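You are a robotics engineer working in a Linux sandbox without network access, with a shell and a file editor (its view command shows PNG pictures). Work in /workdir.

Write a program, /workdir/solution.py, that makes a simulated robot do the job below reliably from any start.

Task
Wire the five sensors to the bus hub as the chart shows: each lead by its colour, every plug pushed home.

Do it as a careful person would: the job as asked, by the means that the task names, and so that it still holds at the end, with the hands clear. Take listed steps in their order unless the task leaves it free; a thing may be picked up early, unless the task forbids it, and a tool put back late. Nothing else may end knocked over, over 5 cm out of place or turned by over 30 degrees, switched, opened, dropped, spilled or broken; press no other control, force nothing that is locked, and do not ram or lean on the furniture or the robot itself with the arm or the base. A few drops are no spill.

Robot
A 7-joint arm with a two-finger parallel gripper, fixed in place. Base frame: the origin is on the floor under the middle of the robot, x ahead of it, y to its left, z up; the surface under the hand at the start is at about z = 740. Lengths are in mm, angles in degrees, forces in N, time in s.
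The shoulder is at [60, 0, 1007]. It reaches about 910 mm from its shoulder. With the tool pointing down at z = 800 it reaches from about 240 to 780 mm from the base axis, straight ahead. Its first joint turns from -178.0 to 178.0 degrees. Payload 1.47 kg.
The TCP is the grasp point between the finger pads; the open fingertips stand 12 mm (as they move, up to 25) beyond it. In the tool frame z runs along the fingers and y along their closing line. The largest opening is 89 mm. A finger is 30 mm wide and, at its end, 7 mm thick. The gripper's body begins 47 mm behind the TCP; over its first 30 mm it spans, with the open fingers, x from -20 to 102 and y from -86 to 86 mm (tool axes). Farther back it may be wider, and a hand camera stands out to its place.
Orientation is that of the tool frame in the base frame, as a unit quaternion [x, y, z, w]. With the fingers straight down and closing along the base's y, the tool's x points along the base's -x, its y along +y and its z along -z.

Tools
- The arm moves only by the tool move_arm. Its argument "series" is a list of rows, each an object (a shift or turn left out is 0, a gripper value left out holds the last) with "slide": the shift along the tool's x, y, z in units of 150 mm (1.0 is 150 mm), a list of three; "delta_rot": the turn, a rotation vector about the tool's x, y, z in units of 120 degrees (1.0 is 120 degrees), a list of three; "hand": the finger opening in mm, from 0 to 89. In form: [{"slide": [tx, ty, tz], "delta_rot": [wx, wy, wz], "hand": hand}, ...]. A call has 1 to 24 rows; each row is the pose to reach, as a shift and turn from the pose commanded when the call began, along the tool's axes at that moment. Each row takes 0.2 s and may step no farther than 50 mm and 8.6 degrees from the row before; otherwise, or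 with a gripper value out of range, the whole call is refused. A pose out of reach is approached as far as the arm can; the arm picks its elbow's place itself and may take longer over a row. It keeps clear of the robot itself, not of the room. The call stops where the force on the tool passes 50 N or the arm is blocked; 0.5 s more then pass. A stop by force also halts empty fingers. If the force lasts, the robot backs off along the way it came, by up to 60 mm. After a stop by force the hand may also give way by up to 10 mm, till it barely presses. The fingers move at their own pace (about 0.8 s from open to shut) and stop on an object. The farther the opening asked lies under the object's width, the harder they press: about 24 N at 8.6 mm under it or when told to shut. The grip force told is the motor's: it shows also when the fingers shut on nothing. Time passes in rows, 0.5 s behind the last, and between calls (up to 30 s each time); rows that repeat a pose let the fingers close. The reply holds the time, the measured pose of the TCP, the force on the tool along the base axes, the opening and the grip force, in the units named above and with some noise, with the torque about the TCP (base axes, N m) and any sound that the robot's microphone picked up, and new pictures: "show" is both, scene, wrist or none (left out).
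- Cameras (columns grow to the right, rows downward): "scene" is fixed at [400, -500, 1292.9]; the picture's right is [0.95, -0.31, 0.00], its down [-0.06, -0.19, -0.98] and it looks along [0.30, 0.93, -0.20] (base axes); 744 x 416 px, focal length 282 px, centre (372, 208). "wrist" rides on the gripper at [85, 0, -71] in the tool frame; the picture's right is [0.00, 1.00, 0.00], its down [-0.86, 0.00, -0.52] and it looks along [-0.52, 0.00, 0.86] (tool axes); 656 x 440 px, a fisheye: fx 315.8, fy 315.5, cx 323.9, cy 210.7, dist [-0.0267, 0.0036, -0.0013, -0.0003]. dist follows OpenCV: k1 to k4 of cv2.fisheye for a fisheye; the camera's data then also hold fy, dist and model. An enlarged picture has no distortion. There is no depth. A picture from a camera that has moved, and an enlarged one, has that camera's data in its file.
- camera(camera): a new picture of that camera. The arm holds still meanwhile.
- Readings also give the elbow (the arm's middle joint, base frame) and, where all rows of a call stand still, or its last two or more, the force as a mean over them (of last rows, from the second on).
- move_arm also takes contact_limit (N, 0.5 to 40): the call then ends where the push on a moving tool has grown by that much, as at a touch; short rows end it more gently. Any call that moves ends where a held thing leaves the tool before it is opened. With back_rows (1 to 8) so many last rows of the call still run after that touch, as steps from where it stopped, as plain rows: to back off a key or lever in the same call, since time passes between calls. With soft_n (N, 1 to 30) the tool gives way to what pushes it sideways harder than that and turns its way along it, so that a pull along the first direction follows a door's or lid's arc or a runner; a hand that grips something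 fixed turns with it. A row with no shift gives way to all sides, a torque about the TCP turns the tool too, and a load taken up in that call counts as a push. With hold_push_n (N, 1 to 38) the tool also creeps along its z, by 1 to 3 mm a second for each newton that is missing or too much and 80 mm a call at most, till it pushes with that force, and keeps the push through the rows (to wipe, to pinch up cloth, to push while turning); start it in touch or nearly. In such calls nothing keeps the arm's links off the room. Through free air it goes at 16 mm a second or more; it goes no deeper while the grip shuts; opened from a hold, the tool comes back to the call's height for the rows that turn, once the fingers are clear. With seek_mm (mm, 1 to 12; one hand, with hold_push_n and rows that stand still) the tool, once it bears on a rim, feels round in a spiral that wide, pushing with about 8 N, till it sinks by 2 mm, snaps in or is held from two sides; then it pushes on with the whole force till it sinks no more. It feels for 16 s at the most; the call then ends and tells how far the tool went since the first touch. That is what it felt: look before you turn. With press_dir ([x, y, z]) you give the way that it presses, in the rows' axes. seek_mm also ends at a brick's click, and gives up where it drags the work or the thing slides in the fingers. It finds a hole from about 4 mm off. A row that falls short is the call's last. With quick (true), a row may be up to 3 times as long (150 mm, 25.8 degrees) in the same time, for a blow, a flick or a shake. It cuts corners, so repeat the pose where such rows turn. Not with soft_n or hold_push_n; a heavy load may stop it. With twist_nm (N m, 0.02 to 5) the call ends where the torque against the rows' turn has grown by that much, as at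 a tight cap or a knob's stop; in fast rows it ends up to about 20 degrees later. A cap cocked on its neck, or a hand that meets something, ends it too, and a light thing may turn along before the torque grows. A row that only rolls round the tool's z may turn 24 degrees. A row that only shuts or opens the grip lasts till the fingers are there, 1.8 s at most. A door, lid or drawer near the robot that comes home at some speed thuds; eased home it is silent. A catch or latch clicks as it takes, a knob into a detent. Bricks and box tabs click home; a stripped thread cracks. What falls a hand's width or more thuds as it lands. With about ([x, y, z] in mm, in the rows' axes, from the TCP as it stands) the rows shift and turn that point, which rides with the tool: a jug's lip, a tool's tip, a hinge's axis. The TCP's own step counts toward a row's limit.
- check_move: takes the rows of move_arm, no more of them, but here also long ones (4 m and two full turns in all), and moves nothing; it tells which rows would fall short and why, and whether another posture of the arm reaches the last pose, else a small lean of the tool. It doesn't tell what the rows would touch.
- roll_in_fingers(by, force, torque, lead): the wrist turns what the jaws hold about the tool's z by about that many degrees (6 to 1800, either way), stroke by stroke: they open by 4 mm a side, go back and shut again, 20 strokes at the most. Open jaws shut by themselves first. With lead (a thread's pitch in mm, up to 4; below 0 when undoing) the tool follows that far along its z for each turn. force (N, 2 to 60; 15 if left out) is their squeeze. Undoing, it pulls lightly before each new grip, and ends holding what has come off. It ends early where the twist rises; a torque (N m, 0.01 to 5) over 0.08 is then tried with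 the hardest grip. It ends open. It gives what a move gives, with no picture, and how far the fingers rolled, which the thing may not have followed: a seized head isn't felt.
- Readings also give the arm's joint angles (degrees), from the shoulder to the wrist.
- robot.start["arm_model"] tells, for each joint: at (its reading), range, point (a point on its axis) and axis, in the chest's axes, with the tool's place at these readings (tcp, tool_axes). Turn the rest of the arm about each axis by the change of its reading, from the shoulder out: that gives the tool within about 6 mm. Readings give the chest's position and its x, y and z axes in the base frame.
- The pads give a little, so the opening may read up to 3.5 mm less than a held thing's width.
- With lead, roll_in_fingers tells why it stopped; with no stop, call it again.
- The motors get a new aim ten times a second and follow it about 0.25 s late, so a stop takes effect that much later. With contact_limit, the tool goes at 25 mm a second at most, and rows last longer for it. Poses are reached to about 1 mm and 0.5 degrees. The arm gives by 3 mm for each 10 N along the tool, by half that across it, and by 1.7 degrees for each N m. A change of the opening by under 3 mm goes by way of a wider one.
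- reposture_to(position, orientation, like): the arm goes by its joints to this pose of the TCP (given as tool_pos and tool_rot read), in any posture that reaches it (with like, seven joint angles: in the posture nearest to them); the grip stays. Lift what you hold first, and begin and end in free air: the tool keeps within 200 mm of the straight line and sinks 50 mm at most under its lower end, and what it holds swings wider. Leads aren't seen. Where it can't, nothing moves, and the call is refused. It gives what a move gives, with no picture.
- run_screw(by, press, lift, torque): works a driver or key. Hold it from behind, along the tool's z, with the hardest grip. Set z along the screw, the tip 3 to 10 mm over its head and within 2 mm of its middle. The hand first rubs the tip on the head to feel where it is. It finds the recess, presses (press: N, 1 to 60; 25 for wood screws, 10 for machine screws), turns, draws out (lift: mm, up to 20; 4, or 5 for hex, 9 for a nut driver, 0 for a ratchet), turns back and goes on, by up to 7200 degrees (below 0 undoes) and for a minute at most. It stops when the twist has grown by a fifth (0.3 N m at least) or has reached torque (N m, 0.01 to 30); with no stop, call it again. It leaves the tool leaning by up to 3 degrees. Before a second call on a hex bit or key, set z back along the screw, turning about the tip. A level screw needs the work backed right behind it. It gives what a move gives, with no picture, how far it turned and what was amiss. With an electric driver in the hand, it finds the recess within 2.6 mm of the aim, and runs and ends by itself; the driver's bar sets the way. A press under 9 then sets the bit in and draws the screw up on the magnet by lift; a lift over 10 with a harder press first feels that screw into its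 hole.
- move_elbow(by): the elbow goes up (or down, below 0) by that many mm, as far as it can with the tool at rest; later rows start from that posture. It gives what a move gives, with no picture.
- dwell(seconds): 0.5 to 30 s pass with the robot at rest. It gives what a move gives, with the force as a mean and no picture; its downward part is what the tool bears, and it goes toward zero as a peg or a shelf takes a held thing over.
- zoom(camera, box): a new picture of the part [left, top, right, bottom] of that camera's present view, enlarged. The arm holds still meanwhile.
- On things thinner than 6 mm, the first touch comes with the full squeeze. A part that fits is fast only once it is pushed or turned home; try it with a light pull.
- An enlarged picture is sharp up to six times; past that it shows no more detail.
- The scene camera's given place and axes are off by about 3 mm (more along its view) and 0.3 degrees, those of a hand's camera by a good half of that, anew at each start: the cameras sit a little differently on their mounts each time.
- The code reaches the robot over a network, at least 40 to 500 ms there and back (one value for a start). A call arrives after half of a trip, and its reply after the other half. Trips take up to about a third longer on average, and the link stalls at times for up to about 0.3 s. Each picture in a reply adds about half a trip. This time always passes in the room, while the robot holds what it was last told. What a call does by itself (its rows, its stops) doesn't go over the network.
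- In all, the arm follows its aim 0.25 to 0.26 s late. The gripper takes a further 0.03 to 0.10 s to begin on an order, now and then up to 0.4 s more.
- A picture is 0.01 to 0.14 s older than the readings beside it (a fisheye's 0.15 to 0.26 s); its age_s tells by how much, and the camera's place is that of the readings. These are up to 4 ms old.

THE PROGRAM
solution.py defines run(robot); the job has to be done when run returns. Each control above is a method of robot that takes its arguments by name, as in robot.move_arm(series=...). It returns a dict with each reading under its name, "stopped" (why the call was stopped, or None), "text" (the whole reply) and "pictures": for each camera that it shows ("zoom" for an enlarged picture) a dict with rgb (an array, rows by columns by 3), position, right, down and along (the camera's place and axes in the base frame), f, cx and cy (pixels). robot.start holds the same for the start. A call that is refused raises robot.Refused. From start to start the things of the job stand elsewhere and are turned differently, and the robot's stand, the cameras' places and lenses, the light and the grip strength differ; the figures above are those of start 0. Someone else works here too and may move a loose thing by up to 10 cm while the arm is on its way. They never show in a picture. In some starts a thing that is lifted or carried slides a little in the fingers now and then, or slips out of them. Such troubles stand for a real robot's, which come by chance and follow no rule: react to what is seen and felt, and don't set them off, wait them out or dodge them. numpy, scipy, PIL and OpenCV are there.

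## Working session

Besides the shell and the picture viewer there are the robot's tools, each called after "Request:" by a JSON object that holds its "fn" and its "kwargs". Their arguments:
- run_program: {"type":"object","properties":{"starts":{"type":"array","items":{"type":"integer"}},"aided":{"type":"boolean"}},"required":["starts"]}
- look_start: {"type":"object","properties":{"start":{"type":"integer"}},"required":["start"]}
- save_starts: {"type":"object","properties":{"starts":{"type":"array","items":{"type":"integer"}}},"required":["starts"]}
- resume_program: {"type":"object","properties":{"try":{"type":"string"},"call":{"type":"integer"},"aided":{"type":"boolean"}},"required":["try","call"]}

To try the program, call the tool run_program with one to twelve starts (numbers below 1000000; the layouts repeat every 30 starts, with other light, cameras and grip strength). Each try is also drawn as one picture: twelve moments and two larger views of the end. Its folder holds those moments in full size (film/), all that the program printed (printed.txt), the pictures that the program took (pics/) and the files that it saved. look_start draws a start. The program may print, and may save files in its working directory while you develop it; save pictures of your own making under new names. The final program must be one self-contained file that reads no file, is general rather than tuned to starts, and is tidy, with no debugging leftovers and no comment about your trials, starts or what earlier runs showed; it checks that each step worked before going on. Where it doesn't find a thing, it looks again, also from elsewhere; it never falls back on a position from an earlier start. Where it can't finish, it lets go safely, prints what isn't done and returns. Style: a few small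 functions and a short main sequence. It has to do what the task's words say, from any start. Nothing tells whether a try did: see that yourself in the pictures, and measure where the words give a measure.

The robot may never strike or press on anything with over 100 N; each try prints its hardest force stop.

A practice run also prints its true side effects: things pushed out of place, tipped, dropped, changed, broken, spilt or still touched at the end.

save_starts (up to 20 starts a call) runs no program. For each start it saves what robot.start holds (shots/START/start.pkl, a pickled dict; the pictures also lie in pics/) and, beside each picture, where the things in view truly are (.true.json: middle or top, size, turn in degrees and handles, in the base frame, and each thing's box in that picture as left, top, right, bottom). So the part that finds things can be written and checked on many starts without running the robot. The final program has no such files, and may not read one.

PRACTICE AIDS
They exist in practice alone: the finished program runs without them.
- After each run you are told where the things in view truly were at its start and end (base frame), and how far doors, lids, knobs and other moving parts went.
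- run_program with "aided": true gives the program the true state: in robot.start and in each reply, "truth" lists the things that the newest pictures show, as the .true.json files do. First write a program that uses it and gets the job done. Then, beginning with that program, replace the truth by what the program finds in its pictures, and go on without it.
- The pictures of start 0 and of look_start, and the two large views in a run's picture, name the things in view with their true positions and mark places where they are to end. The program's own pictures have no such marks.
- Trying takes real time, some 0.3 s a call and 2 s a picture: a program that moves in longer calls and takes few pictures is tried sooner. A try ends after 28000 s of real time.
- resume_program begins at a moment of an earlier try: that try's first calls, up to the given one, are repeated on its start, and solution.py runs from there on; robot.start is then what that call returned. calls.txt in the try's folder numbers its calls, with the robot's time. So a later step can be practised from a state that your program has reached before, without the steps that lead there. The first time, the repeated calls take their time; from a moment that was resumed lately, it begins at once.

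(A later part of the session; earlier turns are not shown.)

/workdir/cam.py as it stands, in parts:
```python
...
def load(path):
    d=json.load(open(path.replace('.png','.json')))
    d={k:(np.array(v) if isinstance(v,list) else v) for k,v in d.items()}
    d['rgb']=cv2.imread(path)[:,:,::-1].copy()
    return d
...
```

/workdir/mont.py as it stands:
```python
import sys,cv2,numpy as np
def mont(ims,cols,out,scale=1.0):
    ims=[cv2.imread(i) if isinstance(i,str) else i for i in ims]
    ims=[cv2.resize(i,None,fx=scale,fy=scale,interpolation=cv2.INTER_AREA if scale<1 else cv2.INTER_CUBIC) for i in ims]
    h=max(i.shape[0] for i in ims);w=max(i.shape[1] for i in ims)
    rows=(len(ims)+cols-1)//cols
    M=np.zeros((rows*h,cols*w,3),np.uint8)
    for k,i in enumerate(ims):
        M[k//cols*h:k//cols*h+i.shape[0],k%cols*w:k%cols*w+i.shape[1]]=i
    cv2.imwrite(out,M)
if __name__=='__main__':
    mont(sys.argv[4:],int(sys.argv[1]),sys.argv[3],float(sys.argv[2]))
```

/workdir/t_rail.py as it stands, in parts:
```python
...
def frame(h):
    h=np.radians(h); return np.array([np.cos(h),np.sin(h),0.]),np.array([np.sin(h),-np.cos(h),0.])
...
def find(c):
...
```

```bash
cd /workdir; cat > base.py <<'E'
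import numpy as np, cv2, pickle, time
from scipy.spatial.transform import Rotation as Rot
UP=np.array([0,0,1.])
def tool_axes(heading, pitch=0.0):
    h=np.radians(heading); f=np.array([np.cos(h),np.sin(h),0.]); l=np.array([-f[1],f[0],0.])
    R=np.column_stack([-f,l,[0,0,-1.]])
    return Rot.from_rotvec(-l*np.radians(pitch)).as_matrix()@R
class Arm:
    def __init__(s,robot):
        s.r=robot; s.take(robot.start)
    def take(s,r):
        s.last=r; s.p=np.array(r['tool_pos'],float); s.R=Rot.from_quat(r['tool_rot']).as_matrix(); return r
    def go(s,p,R=None,hand=None,step=45,turn=8,hold=1,**kw):
        R=s.R if R is None else R
        p=np.array(p,float)
        while True:
            d=s.R.T@(p-s.p); w=Rot.from_matrix(s.R.T@R).as_rotvec(degrees=True)
            n=int(max(1,np.ceil(np.linalg.norm(d)/step),np.ceil(np.linalg.norm(w)/turn)))
            m=min(n,24-hold)
            rows=[dict(slide=list(d*k/n/150),delta_rot=list(w*k/n/120)) for k in range(1,m+1)]
            if hand is not None:
                for r in rows:r['hand']=hand
            if m==n: rows+=[rows[-1]]*hold
            s.take(s.r.move_arm(series=rows,**(kw if m==n else {k:v for k,v in kw.items() if k!='show'})))
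            if m==n or s.last['stopped']: return s.last
def extra(r):
    return [l for l in r['text'].split('\n') if l.split(':')[0] not in('t','tool_pos','tool_rot','ft_force','ft_torque','opening','grasp_force','joint angles','elbow','chest position','chest axes','mean force') and not l.startswith('joints')]
E
cat > ex3.py <<'E'
def run(robot):
    a=Arm(robot); out=[]
    def snap(r,n=''):
        print(n,r.get('t'),r.get('tool_pos'),r.get('joint angles'),extra(r),flush=True); out.append(r)
    az=np.degrees(np.arctan2(a.p[1],a.p[0]))
    (v,h,O),v2=find(robot.start['pictures']['wrist']); print(v,v2,h,O)
    if v<0.5:
        az=0.5*az+0.5*40
        f,r=frame(az)
        snap(a.go(f*480+UP*1060,tool_axes(az),hold=2,show='wrist'))
        (v,h,O),v2=find(a.last['pictures']['wrist']); print(v,v2,h,O)
    def at(s,d,z,dh,pitch,n):
        f,r=frame(h)
        T=O+s*r-d*f+UP*z
        snap(a.go(T,tool_axes(h+dh,pitch),hold=2,show='wrist'),n); print('   err',np.round(a.p-T,1))
    at(35,115,1010,0,0,'over')
    (v,h,O),v2=find(a.last['pictures']['wrist']); print(v,v2,h,O)
    at(35,130,1010,0,40,'chart')
    at(-60,70,880,30,15,'left')
    at(-60,30,870,0,5,'l2')
    at(130,30,870,0,5,'r2')
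    at(130,70,880,-30,15,'right')
    at(35,190,980,0,0,'table')
    pickle.dump((h,O,out),open('ex.pkl','wb'))
E
(cat cam.py base.py; sed -n '/^PORTS/,/^if __name/p' t_rail.py | head -n -1; cat ex3.py) > solution.py
```

```text
(no output)
```

Request:
{"fn": "run_program", "kwargs": {"starts": [0,2,5,6,8,13,24,26]}}

```text
start 0: the program ran to its end; ended at 22 s after 7 calls; force stops 0; side effects: none; picture: runs/006_start0/film.png
truly, at the start (base frame, mm): red lead middle [203.0, 510.0, 742.0]; red plug middle [234.0, 636.0, 746.0], turned -24.0 degrees; red plug middle [278.0, 617.0, 746.0], turned -24.0 degrees; yellow lead middle [436.0, 204.0, 742.0]; yellow plug middle [453.0, 333.0, 746.0], turned -18.0 degrees; yellow plug middle [499.0, 318.0, 746.0], turned -18.0 degrees; green lead middle [411.0, 351.0, 742.0]; green plug middle [494.0, 450.0, 746.0], turned -51.0 degrees; green plug middle [525.0, 413.0, 746.0], turned -51.0 degrees; blue lead middle [161.0, 605.0, 742.0]; blue plug middle [183.0, 733.0, 746.0], turned -20.0 degrees; blue plug middle [228.0, 716.0, 746.0], turned -20.0 degrees; black lead middle [344.0, 405.0, 742.0]; black plug middle [397.0, 524.0, 746.0], turned -35.0 degrees; black plug middle [437.0, 497.0, 746.0], turned -35.0 degrees
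truly, at the end (base frame, mm): red lead middle [203.0, 510.0, 742.0]; red plug middle [234.0, 636.0, 746.0], turned -24.0 degrees; red plug middle [278.0, 617.0, 746.0], turned -24.0 degrees; yellow lead middle [436.0, 204.0, 742.0]; yellow plug middle [453.0, 333.0, 746.0], turned -18.0 degrees; yellow plug middle [499.0, 318.0, 746.0], turned -18.0 degrees; green lead middle [411.0, 351.0, 742.0]; green plug middle [494.0, 450.0, 746.0], turned -51.0 degrees; green plug middle [525.0, 413.0, 746.0], turned -51.0 degrees; blue lead middle [161.0, 605.0, 742.0]; blue plug middle [183.0, 733.0, 746.0], turned -20.0 degrees; blue plug middle [228.0, 716.0, 746.0], turned -20.0 degrees; black lead middle [344.0, 405.0, 742.0]; black plug middle [397.0, 524.0, 746.0], turned -35.0 degrees; black plug middle [437.0, 497.0, 746.0], turned -35.0 degrees; orange brush block middle [11.0, 753.0, 777.0], turned -45.0 degrees
0.5705143213272095 0.3802586793899536 43.37754173676771 [366.63175382 594.08030357   0.        ]
over 5.8 [308.0, 490.4, 1009.8] [63.1, 14.5, 0.0, 91.6, 0.1, 74.2, -160.2] []
   err [ 0.9  0.7 -0.2]
0.5676075220108032 0.36144179105758667 42.71231765866531 [371.94970233 595.15327348   0.        ]
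chart 11.5 [299.3, 480.3, 1010.2] [60.9, -8.3, 4.0, 133.4, -40.1, 21.4, -124.3] []
   err [-0.9 -1.   0.2]
left 13.6 [280.2, 590.6, 878.6] [52.3, 27.3, 19.3, 101.8, -12.4, 37.7, -175.5] []
   err [ 0.4 -1.2 -1.4]
l2 15.4 [309.2, 619.4, 870.9] [60.7, 41.7, 11.8, 75.0, -11.6, 60.2, -148.0] []
   err [-0.   0.5  0.9]
r2 17.5 [438.8, 479.6, 871.1] [43.7, 29.1, 10.0, 95.3, -7.5, 51.1, -165.9] []
   err [0.7 0.3 1.1]
right 19.4 [408.5, 451.8, 879.3] [52.9, 17.5, 2.2, 113.3, -16.8, 38.8, -125.6] []
   err [-0.2 -0.4 -0.7]
table 21.5 [254.9, 441.3, 980.2] [52.7, 2.2, 13.6, 112.1, -0.6, 66.0, -156.2] []
   err [-1.2  0.7  0.2]

start 2: the program ran to its end; ended at 29 s after 8 calls; force stops 0; side effects: none; picture: runs/006_start2/film.png
truly, at the start (base frame, mm): red lead middle [248.0, 485.0, 742.0]; red plug middle [285.0, 610.0, 746.0], turned -26.0 degrees; red plug middle [327.0, 588.0, 746.0], turned -28.0 degrees; yellow lead middle [447.0, 160.0, 742.0]; yellow plug middle [475.0, 286.0, 746.0], turned -23.0 degrees; yellow plug middle [519.0, 268.0, 746.0], turned -23.0 degrees; green lead middle [338.0, 407.0, 742.0]; green plug middle [456.0, 460.0, 746.0], turned -76.0 degrees; green plug middle [467.0, 414.0, 746.0], turned -76.0 degrees; blue lead middle [88.0, 524.0, 742.0]; blue plug middle [178.0, 618.0, 746.0], turned -54.0 degrees; blue plug middle [205.0, 579.0, 746.0], turned -54.0 degrees; black lead middle [295.0, 458.0, 744.0]; black plug middle [392.0, 544.0, 746.0], turned -57.0 degrees; black plug middle [416.0, 507.0, 746.0], turned -60.0 degrees
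truly, at the end (base frame, mm): red lead middle [248.0, 485.0, 742.0]; red plug middle [285.0, 610.0, 746.0], turned -26.0 degrees; red plug middle [327.0, 588.0, 746.0], turned -28.0 degrees; yellow lead middle [447.0, 160.0, 742.0]; yellow plug middle [475.0, 286.0, 746.0], turned -23.0 degrees; yellow plug middle [519.0, 268.0, 746.0], turned -23.0 degrees; green lead middle [338.0, 407.0, 742.0]; green plug middle [456.0, 460.0, 746.0], turned -76.0 degrees; green plug middle [467.0, 414.0, 746.0], turned -76.0 degrees; blue lead middle [88.0, 524.0, 742.0]; blue plug middle [178.0, 618.0, 746.0], turned -54.0 degrees; blue plug middle [205.0, 579.0, 746.0], turned -54.0 degrees; black lead middle [295.0, 458.0, 744.0]; black plug middle [392.0, 544.0, 746.0], turned -57.0 degrees; black plug middle [416.0, 507.0, 746.0], turned -60.0 degrees
0.4914706349372864 0.4199296236038208 42.55734929619014 [402.15130651 559.30722923   0.        ]
 6.1 [311.9, 364.8, 1059.7] [68.8, -7.1, -12.5, 109.3, -1.6, 77.7, -172.6] []
0.5756652355194092 0.4038274884223938 43.680696967193605 [405.08445731 559.68904978   0.        ]
over 11.6 [344.7, 456.0, 1009.9] [67.9, 12.0, -11.1, 95.2, 2.3, 73.0, -167.5] []
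   err [-1.4  1.  -0.1]
0.5668284296989441 0.37095141410827637 46.595345963578914 [406.68296681 560.96164263   0.        ]
chart 17.5 [344.3, 441.4, 1010.5] [62.9, -11.3, -6.4, 138.4, -30.1, 14.9, -143.6] []
   err [ 1.5 -1.1  0.5]
left 20.0 [317.4, 549.3, 879.2] [25.1, 29.2, 43.6, 106.9, -26.2, 38.7, -175.4] []
   err [ 2.4 -2.  -0.8]
l2 22.0 [341.3, 581.4, 870.9] [41.0, 40.5, 32.6, 82.9, -26.2, 59.3, -147.6] []
   err [-1.2  1.   0.9]
r2 24.2 [479.4, 448.7, 869.9] [19.8, 33.8, 33.4, 94.0, -22.4, 53.6, -166.0] []
   err [-1.1 -1.1 -0.1]
right 26.2 [452.4, 422.2, 879.2] [24.4, 20.0, 26.6, 112.2, -26.5, 39.9, -128.8] []
   err [-0.6  1.4 -0.8]
table 28.4 [301.0, 398.3, 979.0] [19.3, -1.4, 39.2, 116.2, 1.0, 65.0, -168.5] []
   err [-0.6 -0.6 -1. ]

start 5: the program ran to its end; ended at 27 s after 8 calls; force stops 0; side effects: none; picture: runs/006_start5/film.png
truly, at the start (base frame, mm): red lead middle [207.0, 441.0, 743.0]; red plug middle [228.0, 569.0, 746.0], turned -22.0 degrees; red plug middle [274.0, 552.0, 746.0], turned -17.0 degrees; yellow lead middle [328.0, 207.0, 741.0]; yellow plug middle [378.0, 326.0, 746.0], turned -34.0 degrees; yellow plug middle [418.0, 300.0, 746.0], turned -34.0 degrees; green lead middle [321.0, 387.0, 742.0]; green plug middle [419.0, 472.0, 746.0], turned -60.0 degrees; green plug middle [443.0, 431.0, 746.0], turned -60.0 degrees; blue lead middle [77.0, 623.0, 742.0]; blue plug middle [137.0, 738.0, 746.0], turned -38.0 degrees; blue plug middle [175.0, 708.0, 746.0], turned -38.0 degrees; black lead middle [251.0, 478.0, 744.0]; black plug middle [343.0, 582.0, 746.0], turned -51.0 degrees; black plug middle [361.0, 527.0, 746.0], turned -43.0 degrees
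truly, at the end (base frame, mm): red lead middle [207.0, 441.0, 743.0]; red plug middle [228.0, 569.0, 746.0], turned -22.0 degrees; red plug middle [274.0, 552.0, 746.0], turned -17.0 degrees; yellow lead middle [328.0, 207.0, 741.0]; yellow plug middle [378.0, 326.0, 746.0], turned -34.0 degrees; yellow plug middle [418.0, 300.0, 746.0], turned -34.0 degrees; green lead middle [321.0, 387.0, 742.0]; green plug middle [419.0, 472.0, 746.0], turned -60.0 degrees; green plug middle [443.0, 431.0, 746.0], turned -60.0 degrees; blue lead middle [77.0, 623.0, 742.0]; blue plug middle [137.0, 738.0, 746.0], turned -38.0 degrees; blue plug middle [175.0, 708.0, 746.0], turned -38.0 degrees; black lead middle [251.0, 478.0, 744.0]; black plug middle [343.0, 582.0, 746.0], turned -51.0 degrees; black plug middle [361.0, 527.0, 746.0], turned -43.0 degrees
0.43478715419769287 0.39420878887176514 45.06299837989193 [534.69872897 528.79700192   0.        ]
 5.4 [412.7, 246.5, 1058.4] [76.4, -12.4, -37.1, 112.2, -7.8, 77.8, -169.2] []
0.5790064930915833 0.36799606680870056 43.42047089826019 [369.62326849 590.72319185   0.        ]
over 11.3 [309.6, 482.8, 1012.8] [86.8, 14.3, -27.8, 93.3, 7.0, 73.9, -165.5] []
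   err [-0.6 -3.5  2.8]
0.5567629933357239 0.3584480583667755 46.72306389143782 [372.66932421 592.7154248    0.        ]
chart 17.2 [310.4, 475.3, 1009.5] [85.2, -9.0, -22.4, 134.0, -42.4, 19.8, -128.7] []
   err [ 1.4  1.2 -0.5]
left 19.4 [282.1, 584.1, 879.9] [40.3, 29.0, 32.2, 102.6, -19.7, 38.9, -175.5] []
   err [ 1.1  1.2 -0.1]
l2 21.3 [307.9, 610.2, 868.6] [52.4, 41.1, 22.8, 78.7, -19.8, 59.3, -147.7] []
   err [-0.5 -1.8 -1.4]
r2 23.4 [446.7, 483.4, 870.4] [32.4, 32.6, 23.5, 92.5, -16.2, 53.2, -165.1] []
   err [-0.   1.6  0.4]
right 25.2 [419.3, 451.0, 880.0] [38.3, 18.8, 16.5, 112.3, -22.0, 39.1, -127.7] []
   err [-0.  -1.6  0. ]
table 27.3 [266.4, 429.5, 981.0] [36.3, 1.2, 28.4, 113.3, -0.9, 66.0, -161.5] []
   err [-1.5 -0.9  1. ]

start 6: the program ran to its end; ended at 27 s after 8 calls; force stops 0; side effects: none; picture: runs/006_start6/film.png
truly, at the start (base frame, mm): red lead middle [226.0, 464.0, 742.0]; red plug middle [336.0, 533.0, 746.0], turned -69.0 degrees; red plug middle [354.0, 488.0, 746.0], turned -69.0 degrees; yellow lead middle [510.0, 241.0, 743.0]; yellow plug middle [589.0, 343.0, 746.0], turned -48.0 degrees; yellow plug middle [621.0, 307.0, 746.0], turned -48.0 degrees; green lead middle [447.0, 278.0, 743.0]; green plug middle [466.0, 406.0, 746.0], turned -17.0 degrees; green plug middle [512.0, 391.0, 746.0], turned -25.0 degrees; blue lead middle [174.0, 532.0, 742.0]; blue plug middle [243.0, 642.0, 746.0], turned -43.0 degrees; blue plug middle [278.0, 610.0, 746.0], turned -43.0 degrees; black lead middle [335.0, 377.0, 742.0]; black plug middle [413.0, 481.0, 746.0], turned -47.0 degrees; black plug middle [446.0, 446.0, 746.0], turned -47.0 degrees; knurled ring nut middle [4.0, 626.0, 746.0],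 turned -45.0 degrees
truly, at the end (base frame, mm): red lead middle [226.0, 464.0, 742.0]; red plug middle [336.0, 533.0, 746.0], turned -69.0 degrees; red plug middle [354.0, 488.0, 746.0], turned -69.0 degrees; yellow lead middle [510.0, 241.0, 743.0]; yellow plug middle [589.0, 343.0, 746.0], turned -48.0 degrees; yellow plug middle [621.0, 307.0, 746.0], turned -48.0 degrees; green lead middle [447.0, 278.0, 743.0]; green plug middle [466.0, 406.0, 746.0], turned -17.0 degrees; green plug middle [512.0, 391.0, 746.0], turned -25.0 degrees; blue lead middle [174.0, 532.0, 742.0]; blue plug middle [243.0, 642.0, 746.0], turned -43.0 degrees; blue plug middle [278.0, 610.0, 746.0], turned -43.0 degrees; black lead middle [335.0, 377.0, 742.0]; black plug middle [413.0, 481.0, 746.0], turned -47.0 degrees; black plug middle [446.0, 446.0, 746.0], turned -47.0 degrees
0.4356488883495331 0.419840544462204 48.309283258819676 [585.56976691 431.91671428   0.        ]
 6.0 [282.4, 387.8, 1060.5] [75.8, -6.5, -14.7, 108.5, -1.6, 77.7, -172.5] []
0.5653997659683228 0.3710538148880005 42.81036476208178 [439.02319003 525.96115695   0.        ]
over 11.3 [381.2, 422.7, 1008.3] [69.3, 11.0, -18.2, 97.3, 3.3, 72.3, -172.2] []
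   err [ 2.8  0.6 -1.7]
0.5776914954185486 0.3637072741985321 46.13631338919602 [440.07381513 526.43284209   0.        ]
chart 17.1 [373.0, 407.4, 1011.5] [64.5, -14.0, -13.0, 141.0, -25.2, 14.1, -153.3] []
   err [-2.2 -1.1  1.5]
left 20.2 [350.4, 517.3, 883.8] [175.5, -68.1, -91.0, 105.7, -75.9, 69.3, -154.3] ['out of reach, approached as far as the arm can: row 5 (row 5: joint 1 at its end (1 is at the shoulder); short by 3.0 mm and 1.0 degrees)']
   err [ 2.1 -0.2  3.8]
l2 21.1 [350.3, 517.2, 884.3] [175.4, -68.0, -91.0, 105.8, -76.0, 69.2, -154.1] ['out of reach, approached as far as the arm can: row 1 (row 1: joint 1 at its end (1 is at the shoulder); short by 10.0 mm and 8.0 degrees)']
   err [-25.7 -29.2  14.3]
r2 23.2 [512.1, 414.0, 869.3] [170.0, -66.3, -97.4, 90.0, -68.5, 78.9, -148.5] []
   err [-0.9 -0.7 -0.7]
right 25.1 [485.1, 386.2, 879.7] [159.8, -58.0, -95.2, 108.6, -75.3, 70.7, -108.8] []
   err [-0.2  0.3 -0.3]
table 27.2 [332.8, 364.9, 979.3] [154.0, -56.1, -73.3, 114.2, -53.0, 89.2, -133.1] []
   err [-0.8 -0.3 -0.7]

start 8: the program ran to its end; ended at 21 s after 7 calls; force stops 0; side effects: none; picture: runs/006_start8/film.png
truly, at the start (base frame, mm): red lead middle [440.0, 211.0, 743.0]; red plug middle [566.0, 185.0, 746.0], turned -117.0 degrees; red plug middle [549.0, 139.0, 746.0], turned -107.0 degrees; yellow lead middle [356.0, -218.0, 742.0]; yellow plug middle [462.0, -142.0, 746.0], turned -65.0 degrees; yellow plug middle [482.0, -186.0, 746.0], turned -65.0 degrees; green lead middle [368.0, -99.0, 742.0]; green plug middle [484.0, -40.0, 746.0], turned -74.0 degrees; green plug middle [497.0, -87.0, 746.0], turned -74.0 degrees; blue lead middle [439.0, 189.0, 744.0]; blue plug middle [530.0, 284.0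, 746.0], turned -59.0 degrees; blue plug middle [556.0, 242.0, 746.0], turned -52.0 degrees; black lead middle [364.0, 2.0, 742.0]; black plug middle [477.0, 67.0, 746.0], turned -71.0 degrees; black plug middle [493.0, 21.0, 746.0], turned -71.0 degrees
truly, at the end (base frame, mm): red lead middle [440.0, 211.0, 743.0]; red plug middle [566.0, 185.0, 746.0], turned -117.0 degrees; red plug middle [549.0, 139.0, 746.0], turned -107.0 degrees; yellow lead middle [356.0, -218.0, 742.0]; yellow plug middle [462.0, -142.0, 746.0], turned -65.0 degrees; yellow plug middle [482.0, -186.0, 746.0], turned -65.0 degrees; green lead middle [368.0, -99.0, 742.0]; green plug middle [484.0, -40.0, 746.0], turned -74.0 degrees; green plug middle [497.0, -87.0, 746.0], turned -74.0 degrees; blue lead middle [439.0, 189.0, 744.0]; blue plug middle [530.0, 284.0, 746.0], turned -59.0 degrees; blue plug middle [556.0, 242.0, 746.0], turned -52.0 degrees; black lead middle [364.0, 2.0, 742.0]; black plug middle [477.0, 67.0, 746.0], turned -71.0 degrees; black plug middle [493.0, 21.0, 746.0], turned -71.0 degrees; orange brush block middle [440.0, 425.0, 777.0], turned -90.0 degrees
0.5987158417701721 0.41899847984313965 1.060654959482136 [581.02101366  58.26518415   0.        ]
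over 5.2 [469.4, 19.2, 1011.8] [93.2, -52.7, -64.2, 119.3, -45.6, 90.2, -139.6] []
   err [ 2.7 -1.9  1.8]
0.5850116610527039 0.36906111240386963 -0.5482968154148296 [582.59536482  59.42761048   0.        ]
chart 11.0 [449.4, 27.6, 1010.0] [67.6, -71.5, -49.0, 156.1, -79.3, 64.1, -121.1] []
   err [-2.9  1.9  0. ]
left 13.1 [512.9, 119.7, 878.4] [106.4, -60.8, -83.3, 133.1, -72.0, 61.8, -148.4] []
   err [-0.3 -0.4 -1.6]
l2 15.0 [553.8, 120.3, 870.4] [122.7, -53.7, -93.2, 116.6, -62.0, 69.5, -125.2] []
   err [0.6 0.6 0.4]
r2 17.1 [552.2, -65.8, 868.7] [98.1, -57.7, -90.3, 119.1, -63.9, 70.7, -145.7] []
   err [ 0.8  4.5 -1.3]
right 19.2 [510.7, -72.8, 879.1] [83.2, -49.7, -82.3, 135.1, -70.5, 61.4, -108.8] []
   err [-0.7 -2.9 -0.9]
table 21.3 [393.6, 27.8, 983.2] [80.3, -58.1, -54.5, 136.2, -43.9, 87.8, -133.3] []
   err [1.3 1.6 3.2]

start 13: the program ran to its end; ended at 23 s after 7 calls; force stops 0; side effects: none; picture: runs/006_start13/film.png
truly, at the start (base frame, mm): red lead middle [284.0, 327.0, 742.0]; red plug middle [317.0, 452.0, 746.0], turned -25.0 degrees; red plug middle [360.0, 432.0, 746.0], turned -25.0 degrees; yellow lead middle [399.0, 189.0, 742.0]; yellow plug middle [476.0, 293.0, 746.0], turned -47.0 degrees; yellow plug middle [509.0, 258.0, 746.0], turned -47.0 degrees; green lead middle [448.0, 234.0, 747.0]; green plug middle [529.0, 331.0, 746.0], turned -50.0 degrees; green plug middle [560.0, 295.0, 746.0], turned -50.0 degrees; blue lead middle [202.0, 454.0, 742.0]; blue plug middle [243.0, 577.0, 746.0], turned -29.0 degrees; blue plug middle [285.0, 554.0, 746.0], turned -29.0 degrees; black lead middle [382.0, 371.0, 742.0]; black plug middle [439.0, 488.0, 746.0], turned -37.0 degrees; black plug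 middle [478.0, 459.0, 746.0], turned -37.0 degrees; knurled ring nut middle [39.0, 590.0, 746.0], turned -45.0 degrees
truly, at the end (base frame, mm): red lead middle [284.0, 327.0, 742.0]; red plug middle [317.0, 452.0, 746.0], turned -25.0 degrees; red plug middle [360.0, 432.0, 746.0], turned -25.0 degrees; yellow lead middle [399.0, 189.0, 742.0]; yellow plug middle [476.0, 293.0, 746.0], turned -47.0 degrees; yellow plug middle [509.0, 258.0, 746.0], turned -47.0 degrees; green lead middle [448.0, 234.0, 747.0]; green plug middle [529.0, 331.0, 746.0], turned -50.0 degrees; green plug middle [560.0, 295.0, 746.0], turned -50.0 degrees; blue lead middle [202.0, 454.0, 742.0]; blue plug middle [243.0, 577.0, 746.0], turned -29.0 degrees; blue plug middle [285.0, 554.0, 746.0], turned -29.0 degrees; black lead middle [382.0, 371.0, 742.0]; black plug middle [439.0, 488.0, 746.0], turned -37.0 degrees; black plug middle [478.0, 459.0, 746.0], turned -37.0 degrees
0.5926388502120972 0.3977252244949341 46.90579776550673 [476.77821394 491.30340393   0.        ]
over 6.8 [423.8, 384.2, 1010.7] [14.5, 11.9, 35.7, 97.6, -7.4, 72.6, -175.1] []
   err [0.  0.8 0.7]
0.5858931541442871 0.35869085788726807 47.123956376370245 [475.03511472 489.58210729   0.        ]
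chart 12.8 [412.3, 370.2, 1009.8] [-84.2, 21.2, 129.0, 139.8, -44.1, 17.9, -148.0] []
   err [ 0.1 -0.3 -0.2]
left 14.9 [382.8, 478.9, 879.6] [-6.0, 40.1, 69.1, 111.5, -45.9, 45.6, -173.1] []
   err [-0.6 -0.2 -0.4]
l2 16.9 [410.5, 507.8, 870.1] [14.3, 44.1, 55.1, 91.0, -41.6, 61.6, -147.8] []
   err [-0.2 -0.6  0.1]
r2 19.1 [549.8, 378.5, 869.3] [-3.3, 44.3, 54.4, 90.6, -39.8, 60.8, -166.6] []
   err [-0.1 -0.6 -0.7]
right 21.0 [522.9, 350.3, 880.3] [-8.4, 27.2, 51.6, 111.9, -40.5, 42.1, -131.0] []
   err [0.2 0.5 0.3]
table 23.2 [371.6, 328.0, 980.6] [-49.6, 20.1, 103.8, 118.0, -21.2, 68.5, -163.9] []
   err [0.2 1.5 0.6]

start 24: the program ran to its end; ended at 29 s after 8 calls; force stops 0; side effects: none; picture: runs/006_start24/film.png
truly, at the start (base frame, mm): red lead middle [209.0, 392.0, 742.0]; red plug middle [260.0, 511.0, 746.0], turned -34.0 degrees; red plug middle [299.0, 484.0, 746.0], turned -34.0 degrees; yellow lead middle [326.0, 226.0, 742.0]; yellow plug middle [383.0, 343.0, 746.0], turned -37.0 degrees; yellow plug middle [422.0, 314.0, 746.0], turned -37.0 degrees; green lead middle [427.0, 280.0, 743.0]; green plug middle [484.0, 396.0, 746.0], turned -37.0 degrees; green plug middle [522.0, 367.0, 746.0], turned -37.0 degrees; blue lead middle [61.0, 602.0, 742.0]; blue plug middle [170.0, 672.0, 746.0], turned -68.0 degrees; blue plug middle [188.0, 628.0, 746.0], turned -68.0 degrees; black lead middle [342.0, 427.0, 742.0]; black plug middle [345.0, 557.0, 746.0], turned -12.0 degrees; black plug middle [392.0, 547.0, 746.0], turned -12.0 degrees
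truly, at the end (base frame, mm): red lead middle [209.0, 392.0, 742.0]; red plug middle [260.0, 511.0, 746.0], turned -34.0 degrees; red plug middle [299.0, 484.0, 746.0], turned -34.0 degrees; yellow lead middle [326.0, 226.0, 742.0]; yellow plug middle [383.0, 343.0, 746.0], turned -37.0 degrees; yellow plug middle [422.0, 314.0, 746.0], turned -37.0 degrees; green lead middle [427.0, 280.0, 743.0]; green plug middle [484.0, 396.0, 746.0], turned -37.0 degrees; green plug middle [522.0, 367.0, 746.0], turned -37.0 degrees; blue lead middle [61.0, 602.0, 742.0]; blue plug middle [170.0, 672.0, 746.0], turned -68.0 degrees; blue plug middle [188.0, 628.0, 746.0], turned -68.0 degrees; black lead middle [342.0, 427.0, 742.0]; black plug middle [345.0, 557.0, 746.0], turned -12.0 degrees; black plug middle [392.0, 547.0, 746.0], turned -12.0 degrees
0.4027777910232544 0.3993370532989502 20.82123358045385 [179.75557909 383.97028764   0.        ]
 5.4 [437.2, 197.8, 1060.4] [104.4, -28.2, -61.7, 111.6, -24.7, 83.1, -155.4] []
0.5844228267669678 0.38023698329925537 42.51741142539441 [406.37957684 565.93806157   0.        ]
over 12.5 [344.7, 460.2, 1008.8] [54.6, 12.7, 4.2, 94.2, -0.9, 73.3, -163.4] []
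   err [-0.6 -2.2 -1.2]
0.5615845322608948 0.3638665974140167 47.030050041440774 [407.77787021 562.45218336   0.        ]
chart 18.4 [345.5, 444.4, 1010.0] [49.9, -10.7, 6.8, 138.4, -23.5, 13.7, -149.3] []
   err [0.7 0.9 0. ]
left 20.6 [317.4, 553.0, 880.6] [24.6, 30.1, 44.5, 106.0, -26.7, 39.3, -175.6] []
   err [1.2 0.9 0.6]
l2 22.5 [341.8, 581.0, 869.0] [40.5, 40.6, 33.1, 83.3, -26.9, 58.9, -147.5] []
   err [-1.6 -0.4 -1. ]
r2 24.5 [482.2, 451.6, 869.7] [19.8, 35.0, 33.9, 92.4, -23.1, 54.6, -166.3] []
   err [-0.3 -0.3 -0.3]
right 26.4 [454.8, 423.2, 879.9] [23.7, 20.3, 27.2, 112.0, -27.0, 39.7, -129.1] []
   err [-0.4  0.6 -0.1]
table 28.5 [303.1, 400.7, 980.1] [18.3, -0.8, 40.3, 115.5, 0.5, 65.1, -168.5] []
   err [-0.8  1.1  0.1]

start 26: the program ran to its end; ended at 22 s after 7 calls; force stops 0; side effects: none; picture: runs/006_start26/film.png
truly, at the start (base frame, mm): red lead middle [173.0, 433.0, 742.0]; red plug middle [215.0, 555.0, 746.0], turned -30.0 degrees; red plug middle [257.0, 532.0, 746.0], turned -30.0 degrees; yellow lead middle [343.0, 189.0, 743.0]; yellow plug middle [407.0, 301.0, 746.0], turned -38.0 degrees; yellow plug middle [444.0, 271.0, 746.0], turned -39.0 degrees; green lead middle [385.0, 279.0, 742.0]; green plug middle [421.0, 390.0, 746.0], turned -40.0 degrees; green plug middle [473.0, 388.0, 746.0], turned -28.0 degrees; blue lead middle [59.0, 627.0, 742.0]; blue plug middle [164.0, 703.0, 746.0], turned -65.0 degrees; blue plug middle [185.0, 660.0, 746.0], turned -65.0 degrees; black lead middle [272.0, 360.0, 742.0]; black plug middle [291.0, 488.0, 746.0], turned -19.0 degrees; black plug middle [337.0, 472.0, 746.0], turned -19.0 degrees; knurled ring nut middle [-67.0, 626.0, 746.0], turned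 -45.0 degrees
truly, at the end (base frame, mm): red lead middle [173.0, 433.0, 742.0]; red plug middle [215.0, 555.0, 746.0], turned -30.0 degrees; red plug middle [257.0, 532.0, 746.0], turned -30.0 degrees; yellow lead middle [343.0, 189.0, 743.0]; yellow plug middle [407.0, 301.0, 746.0], turned -38.0 degrees; yellow plug middle [444.0, 271.0, 746.0], turned -39.0 degrees; green lead middle [385.0, 279.0, 742.0]; green plug middle [421.0, 390.0, 746.0], turned -40.0 degrees; green plug middle [473.0, 388.0, 746.0], turned -28.0 degrees; blue lead middle [59.0, 627.0, 742.0]; blue plug middle [164.0, 703.0, 746.0], turned -65.0 degrees; blue plug middle [185.0, 660.0, 746.0], turned -65.0 degrees; black lead middle [272.0, 360.0, 742.0]; black plug middle [291.0, 488.0, 746.0], turned -19.0 degrees; black plug middle [337.0, 472.0, 746.0], turned -19.0 degrees; orange brush block middle [11.0, 682.0, 777.0], turned -45.0 degrees
0.5260641574859619 0.3750883638858795 43.17213528428407 [373.79674927 528.92933387   0.        ]
over 6.1 [312.2, 423.2, 1011.5] [80.5, 3.3, -21.9, 106.0, 1.3, 71.1, -165.0] []
   err [-1.7 -1.5  1.5]
0.561586320400238 0.37494784593582153 42.35268794778474 [370.89105489 527.55101687   0.        ]
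chart 11.9 [300.0, 414.7, 1008.1] [74.0, -20.0, -12.6, 144.1, -45.5, 22.9, -124.1] []
   err [ 1.6  0.6 -1.9]
left 14.4 [278.8, 528.5, 879.2] [36.8, 18.6, 31.6, 116.8, -14.5, 32.9, -175.4] []
   err [ 0.1  3.8 -0.8]
l2 16.3 [307.1, 548.8, 872.5] [46.9, 29.2, 23.2, 97.1, -17.1, 52.3, -145.2] []
   err [-1.2 -2.9  2.5]
r2 18.4 [434.3, 410.8, 871.1] [27.1, 20.3, 22.5, 110.3, -10.9, 46.3, -167.2] []
   err [-2.  -0.5  1.1]
right 20.2 [409.2, 385.2, 879.7] [33.6, 9.2, 16.9, 125.2, -20.4, 35.7, -127.0] []
   err [ 2.5  0.9 -0.3]
table 22.3 [254.0, 375.6, 975.8] [38.2, -9.9, 23.2, 125.3, 4.1, 63.9, -162.8] []
   err [-0.1  1.9 -4.2]
```

```bash
cd /workdir; ls runs; cat runs/*start24/printed.txt  runs/*start8/printed.txt;  python3 mont.py 3 1 v/w.png $(ls runs/*start24/pics/*t.png)
```

```text
002_start1
004_start3
005_start3
006_start0
006_start13
006_start2
006_start24
006_start26
006_start5
006_start6
006_start8
0.4027777910232544 0.3993370532989502 20.82123358045385 [179.75557909 383.97028764   0.        ]
 5.4 [437.2, 197.8, 1060.4] [104.4, -28.2, -61.7, 111.6, -24.7, 83.1, -155.4] []
0.5844228267669678 0.38023698329925537 42.51741142539441 [406.37957684 565.93806157   0.        ]
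over 12.5 [344.7, 460.2, 1008.8] [54.6, 12.7, 4.2, 94.2, -0.9, 73.3, -163.4] []
   err [-0.6 -2.2 -1.2]
0.5615845322608948 0.3638665974140167 47.030050041440774 [407.77787021 562.45218336   0.        ]
chart 18.4 [345.5, 444.4, 1010.0] [49.9, -10.7, 6.8, 138.4, -23.5, 13.7, -149.3] []
   err [0.7 0.9 0. ]
left 20.6 [317.4, 553.0, 880.6] [24.6, 30.1, 44.5, 106.0, -26.7, 39.3, -175.6] []
   err [1.2 0.9 0.6]
l2 22.5 [341.8, 581.0, 869.0] [40.5, 40.6, 33.1, 83.3, -26.9, 58.9, -147.5] []
   err [-1.6 -0.4 -1. ]
r2 24.5 [482.2, 451.6, 869.7] [19.8, 35.0, 33.9, 92.4, -23.1, 54.6, -166.3] []
   err [-0.3 -0.3 -0.3]
right 26.4 [454.8, 423.2, 879.9] [23.7, 20.3, 27.2, 112.0, -27.0, 39.7, -129.1] []
   err [-0.4  0.6 -0.1]
table 28.5 [303.1, 400.7, 980.1] [18.3, -0.8, 40.3, 115.5, 0.5, 65.1, -168.5] []
   err [-0.8  1.1  0.1]
0.5987158417701721 0.41899847984313965 1.060654959482136 [581.02101366  58.26518415   0.        ]
over 5.2 [469.4, 19.2, 1011.8] [93.2, -52.7, -64.2, 119.3, -45.6, 90.2, -139.6] []
   err [ 2.7 -1.9  1.8]
0.5850116610527039 0.36906111240386963 -0.5482968154148296 [582.59536482  59.42761048   0.        ]
chart 11.0 [449.4, 27.6, 1010.0] [67.6, -71.5, -49.0, 156.1, -79.3, 64.1, -121.1] []
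   err [-2.9  1.9  0. ]
left 13.1 [512.9, 119.7, 878.4] [106.4, -60.8, -83.3, 133.1, -72.0, 61.8, -148.4] []
   err [-0.3 -0.4 -1.6]
l2 15.0 [553.8, 120.3, 870.4] [122.7, -53.7, -93.2, 116.6, -62.0, 69.5, -125.2] []
   err [0.6 0.6 0.4]
r2 17.1 [552.2, -65.8, 868.7] [98.1, -57.7, -90.3, 119.1, -63.9, 70.7, -145.7] []
   err [ 0.8  4.5 -1.3]
right 19.2 [510.7, -72.8, 879.1] [83.2, -49.7, -82.3, 135.1, -70.5, 61.4, -108.8] []
   err [-0.7 -2.9 -0.9]
table 21.3 [393.6, 27.8, 983.2] [80.3, -58.1, -54.5, 136.2, -43.9, 87.8, -133.3] []
   err [1.3 1.6 3.2]
```

View /workdir/v/w.png

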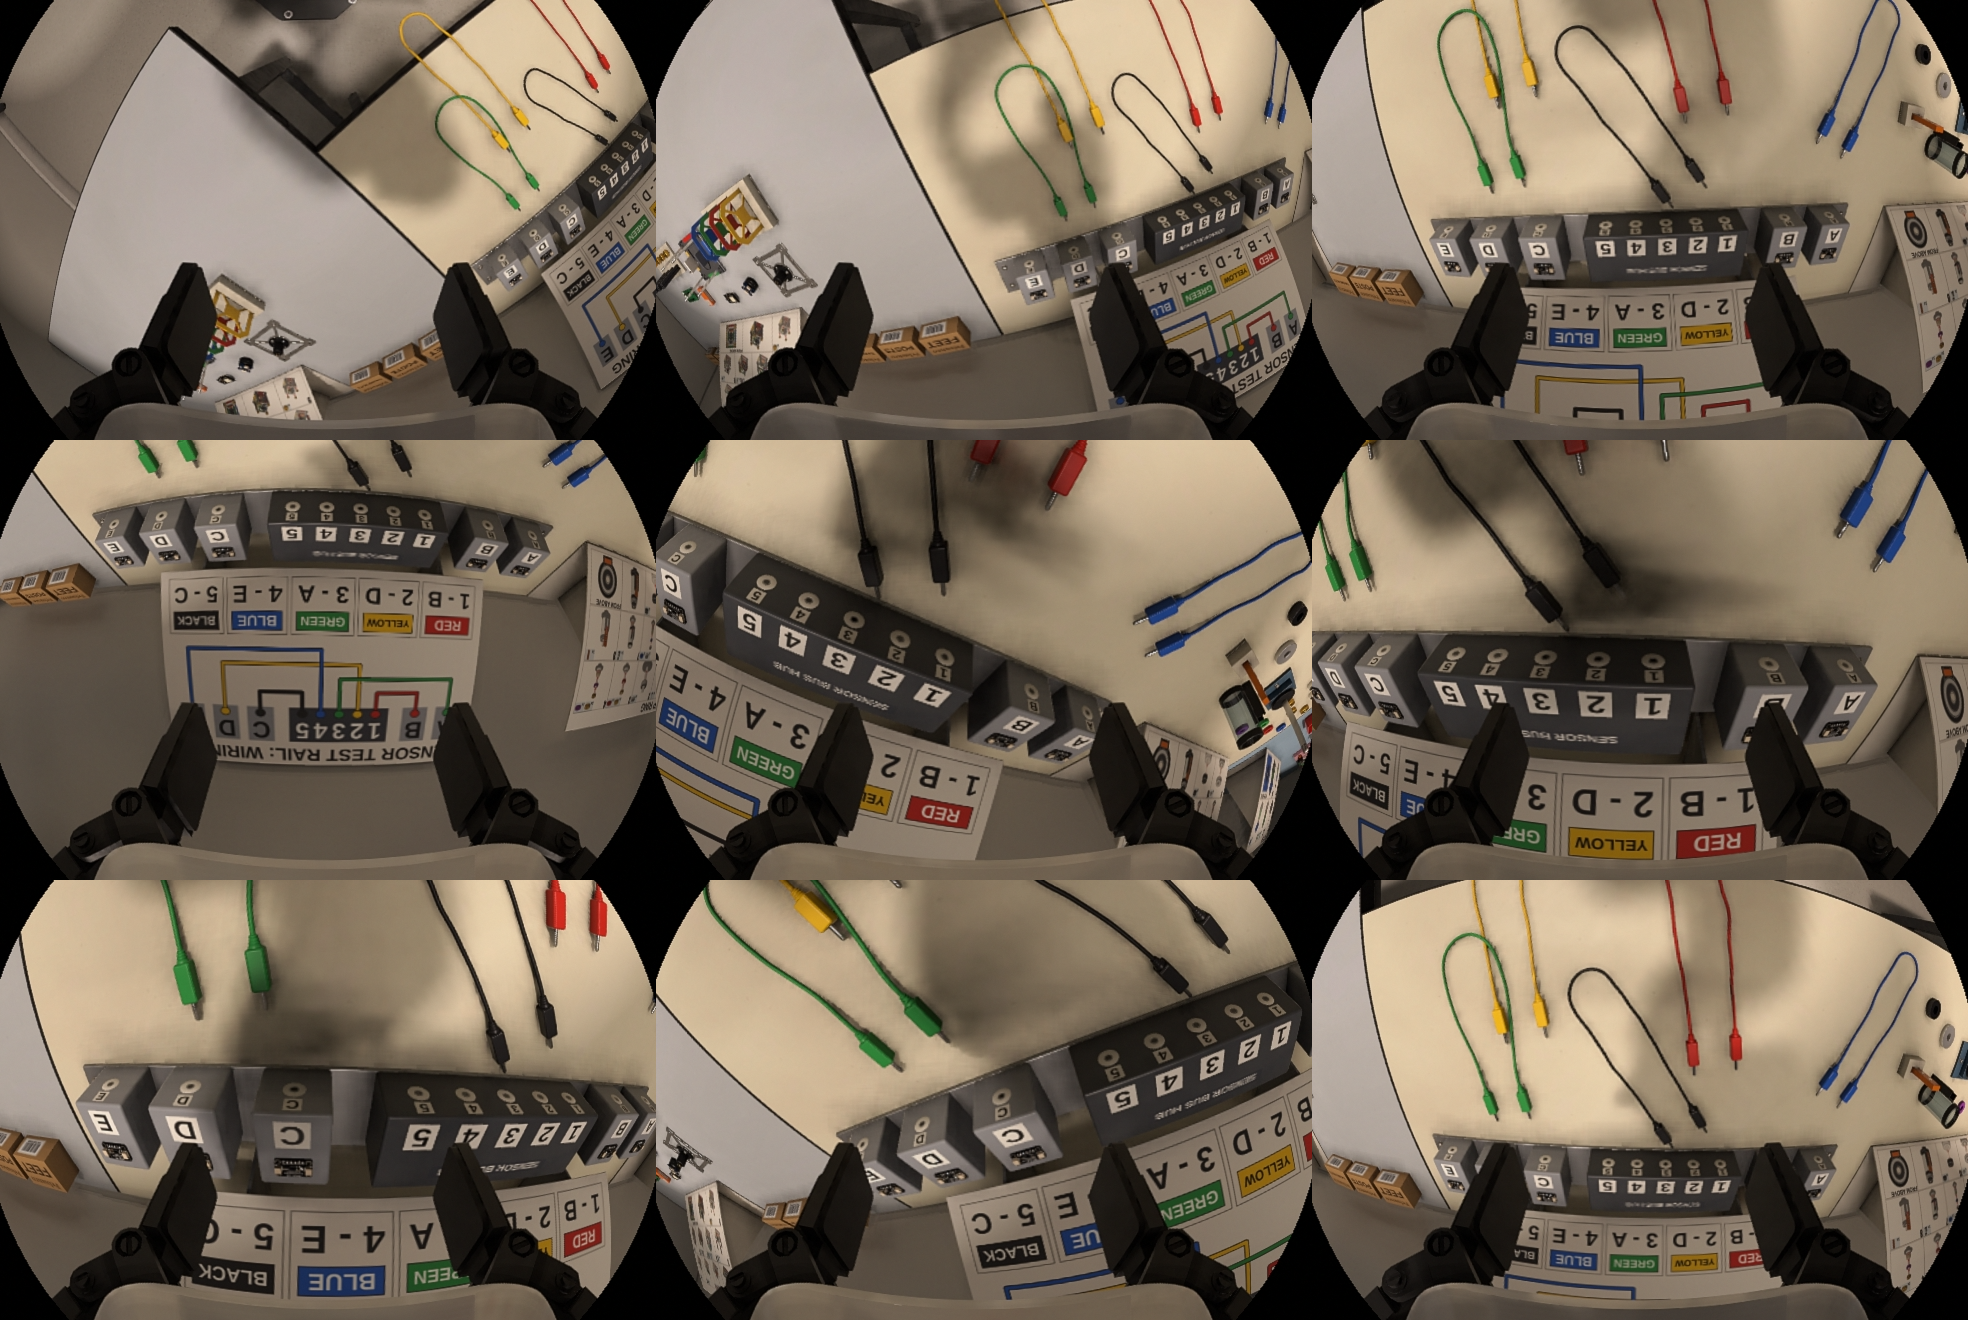

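```bash
cd /workdir; cat > kin.py <<'E'
import numpy as np,pickle
from scipy.spatial.transform import Rotation as Rot
from scipy.optimize import minimize
from base import tool_axes
M=pickle.load(open('shots/0/start.pkl','rb'))['arm_model']
AT=np.array(M['at']);PT=np.array(M['point']);AX=np.array(M['axis']);AX/=np.linalg.norm(AX,axis=1)[:,None];RG=np.array(M['range'])
def fk(q):
    Rs=Rot.from_rotvec(AX*np.radians(q-AT)[:,None]).as_matrix()
    p=np.array(M['tcp']);R=np.array(M['tool_axes']).T; e=PT[3].copy()
    for i in range(6,-1,-1):
        p=PT[i]+Rs[i]@(p-PT[i]);R=Rs[i]@R
        if i<3:e=PT[i]+Rs[i]@(e-PT[i])
    return p+[0,0,1007],R,e+[0,0,1007]
if __name__=='__main__':
  for pitch in (0,15):
    for r in (350,450,550,620,660,690,710,740,760):
      res=[]
      for emin in (1180,1100,1000):
        # largest heading relative to azimuth with J7>=-170
        def con(x):
            p,R,e=fk(x[:7]); return np.r_[(p-[60+r,0,785])/10,Rot.from_matrix(tool_axes(x[7],pitch).T@R).as_rotvec(degrees=True)]
        o=minimize(lambda x:-x[7],np.r_[-20,40,30,90,-25,55,-165,0],method='SLSQP',bounds=[(a+5,b-5) for a,b in RG]+[(-90,120)],constraints=[dict(type='eq',fun=con),dict(type='ineq',fun=lambda x:(fk(x[:7])[2][2]-emin)/10)],options=dict(maxiter=200))
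        res.append(f"{o.x[7]:.0f} {np.round(o.x[:7]).astype(int).tolist()}" if np.abs(con(o.x)).max()<0.05 and o.success else 'x')
      print(pitch,r,' | '.join(res))
E
python3 kin.py
```

```text
0 350 38 [87, -54, -91, 147, -69, 60, -170] | 42 [87, -72, -88, 146, -78, 76, -170] | 44 [88, -92, -85, 146, -87, 95, -170]
0 450 33 [-73, 52, 77, 128, -63, 59, -170] | 38 [-76, 71, 86, 126, -77, 76, -170] | 40 [-76, 92, 95, 126, -89, 95, -170]
0 550 22 [-50, 49, 59, 106, -51, 56, -170] | 30 [-59, 69, 78, 104, -72, 75, -170] | 33 [-60, 91, 94, 103, -90, 94, -170]
0 620 5 [-23, 45, 29, 88, -26, 53, -170] | 22 [-45, 68, 69, 85, -65, 73, -170] | 26 [-48, 90, 93, 84, -90, 93, -170]
0 660 x | 15 [-34, 66, 59, 71, -56, 71, -170] | 20 [-39, 89, 93, 70, -90, 93, -170]
0 690 x | 5 [-20, 64, 39, 59, -37, 68, -170] | 15 [-31, 89, 92, 56, -90, 93, -170]
0 710 x | x | 10 [-23, 88, 92, 43, -90, 92, -170]
0 740 x | x | x
0 760 x | x | x
15 350 36 [74, -53, -93, 156, -78, 41, -170] | 38 [73, -71, -92, 155, -86, 57, -170] | 38 [73, -81, -91, 155, -90, 67, -170]
15 450 34 [-84, 51, 77, 137, -72, 40, -170] | 37 [-87, 70, 83, 136, -83, 57, -170] | 38 [-88, 84, 88, 136, -90, 69, -170]
15 550 27 [-62, 49, 63, 118, -62, 38, -170] | 32 [-70, 69, 78, 116, -78, 56, -170] | 33 [-72, 86, 87, 115, -90, 71, -170]
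15 620 18 [-43, 47, 47, 103, -48, 36, -170] | 27 [-57, 68, 72, 100, -73, 55, -170] | 29 [-60, 87, 87, 99, -90, 72, -170]
15 660 9 [-26, 46, 31, 94, -32, 34, -170] | 23 [-48, 67, 66, 89, -68, 54, -170] | 25 [-53, 88, 87, 88, -90, 72, -170]
15 690 x | 19 [-41, 66, 60, 81, -62, 52, -170] | 22 [-47, 88, 87, 79, -90, 73, -170]
15 710 x | 15 [-35, 66, 54, 75, -57, 51, -170] | 20 [-43, 88, 87, 72, -90, 73, -170]
15 740 x | 8 [-22, 64, 38, 64, -41, 49, -170] | 16 [-35, 89, 87, 61, -90, 73, -170]
15 760 x | x | 12 [-29, 89, 87, 50, -90, 74, -170]
```

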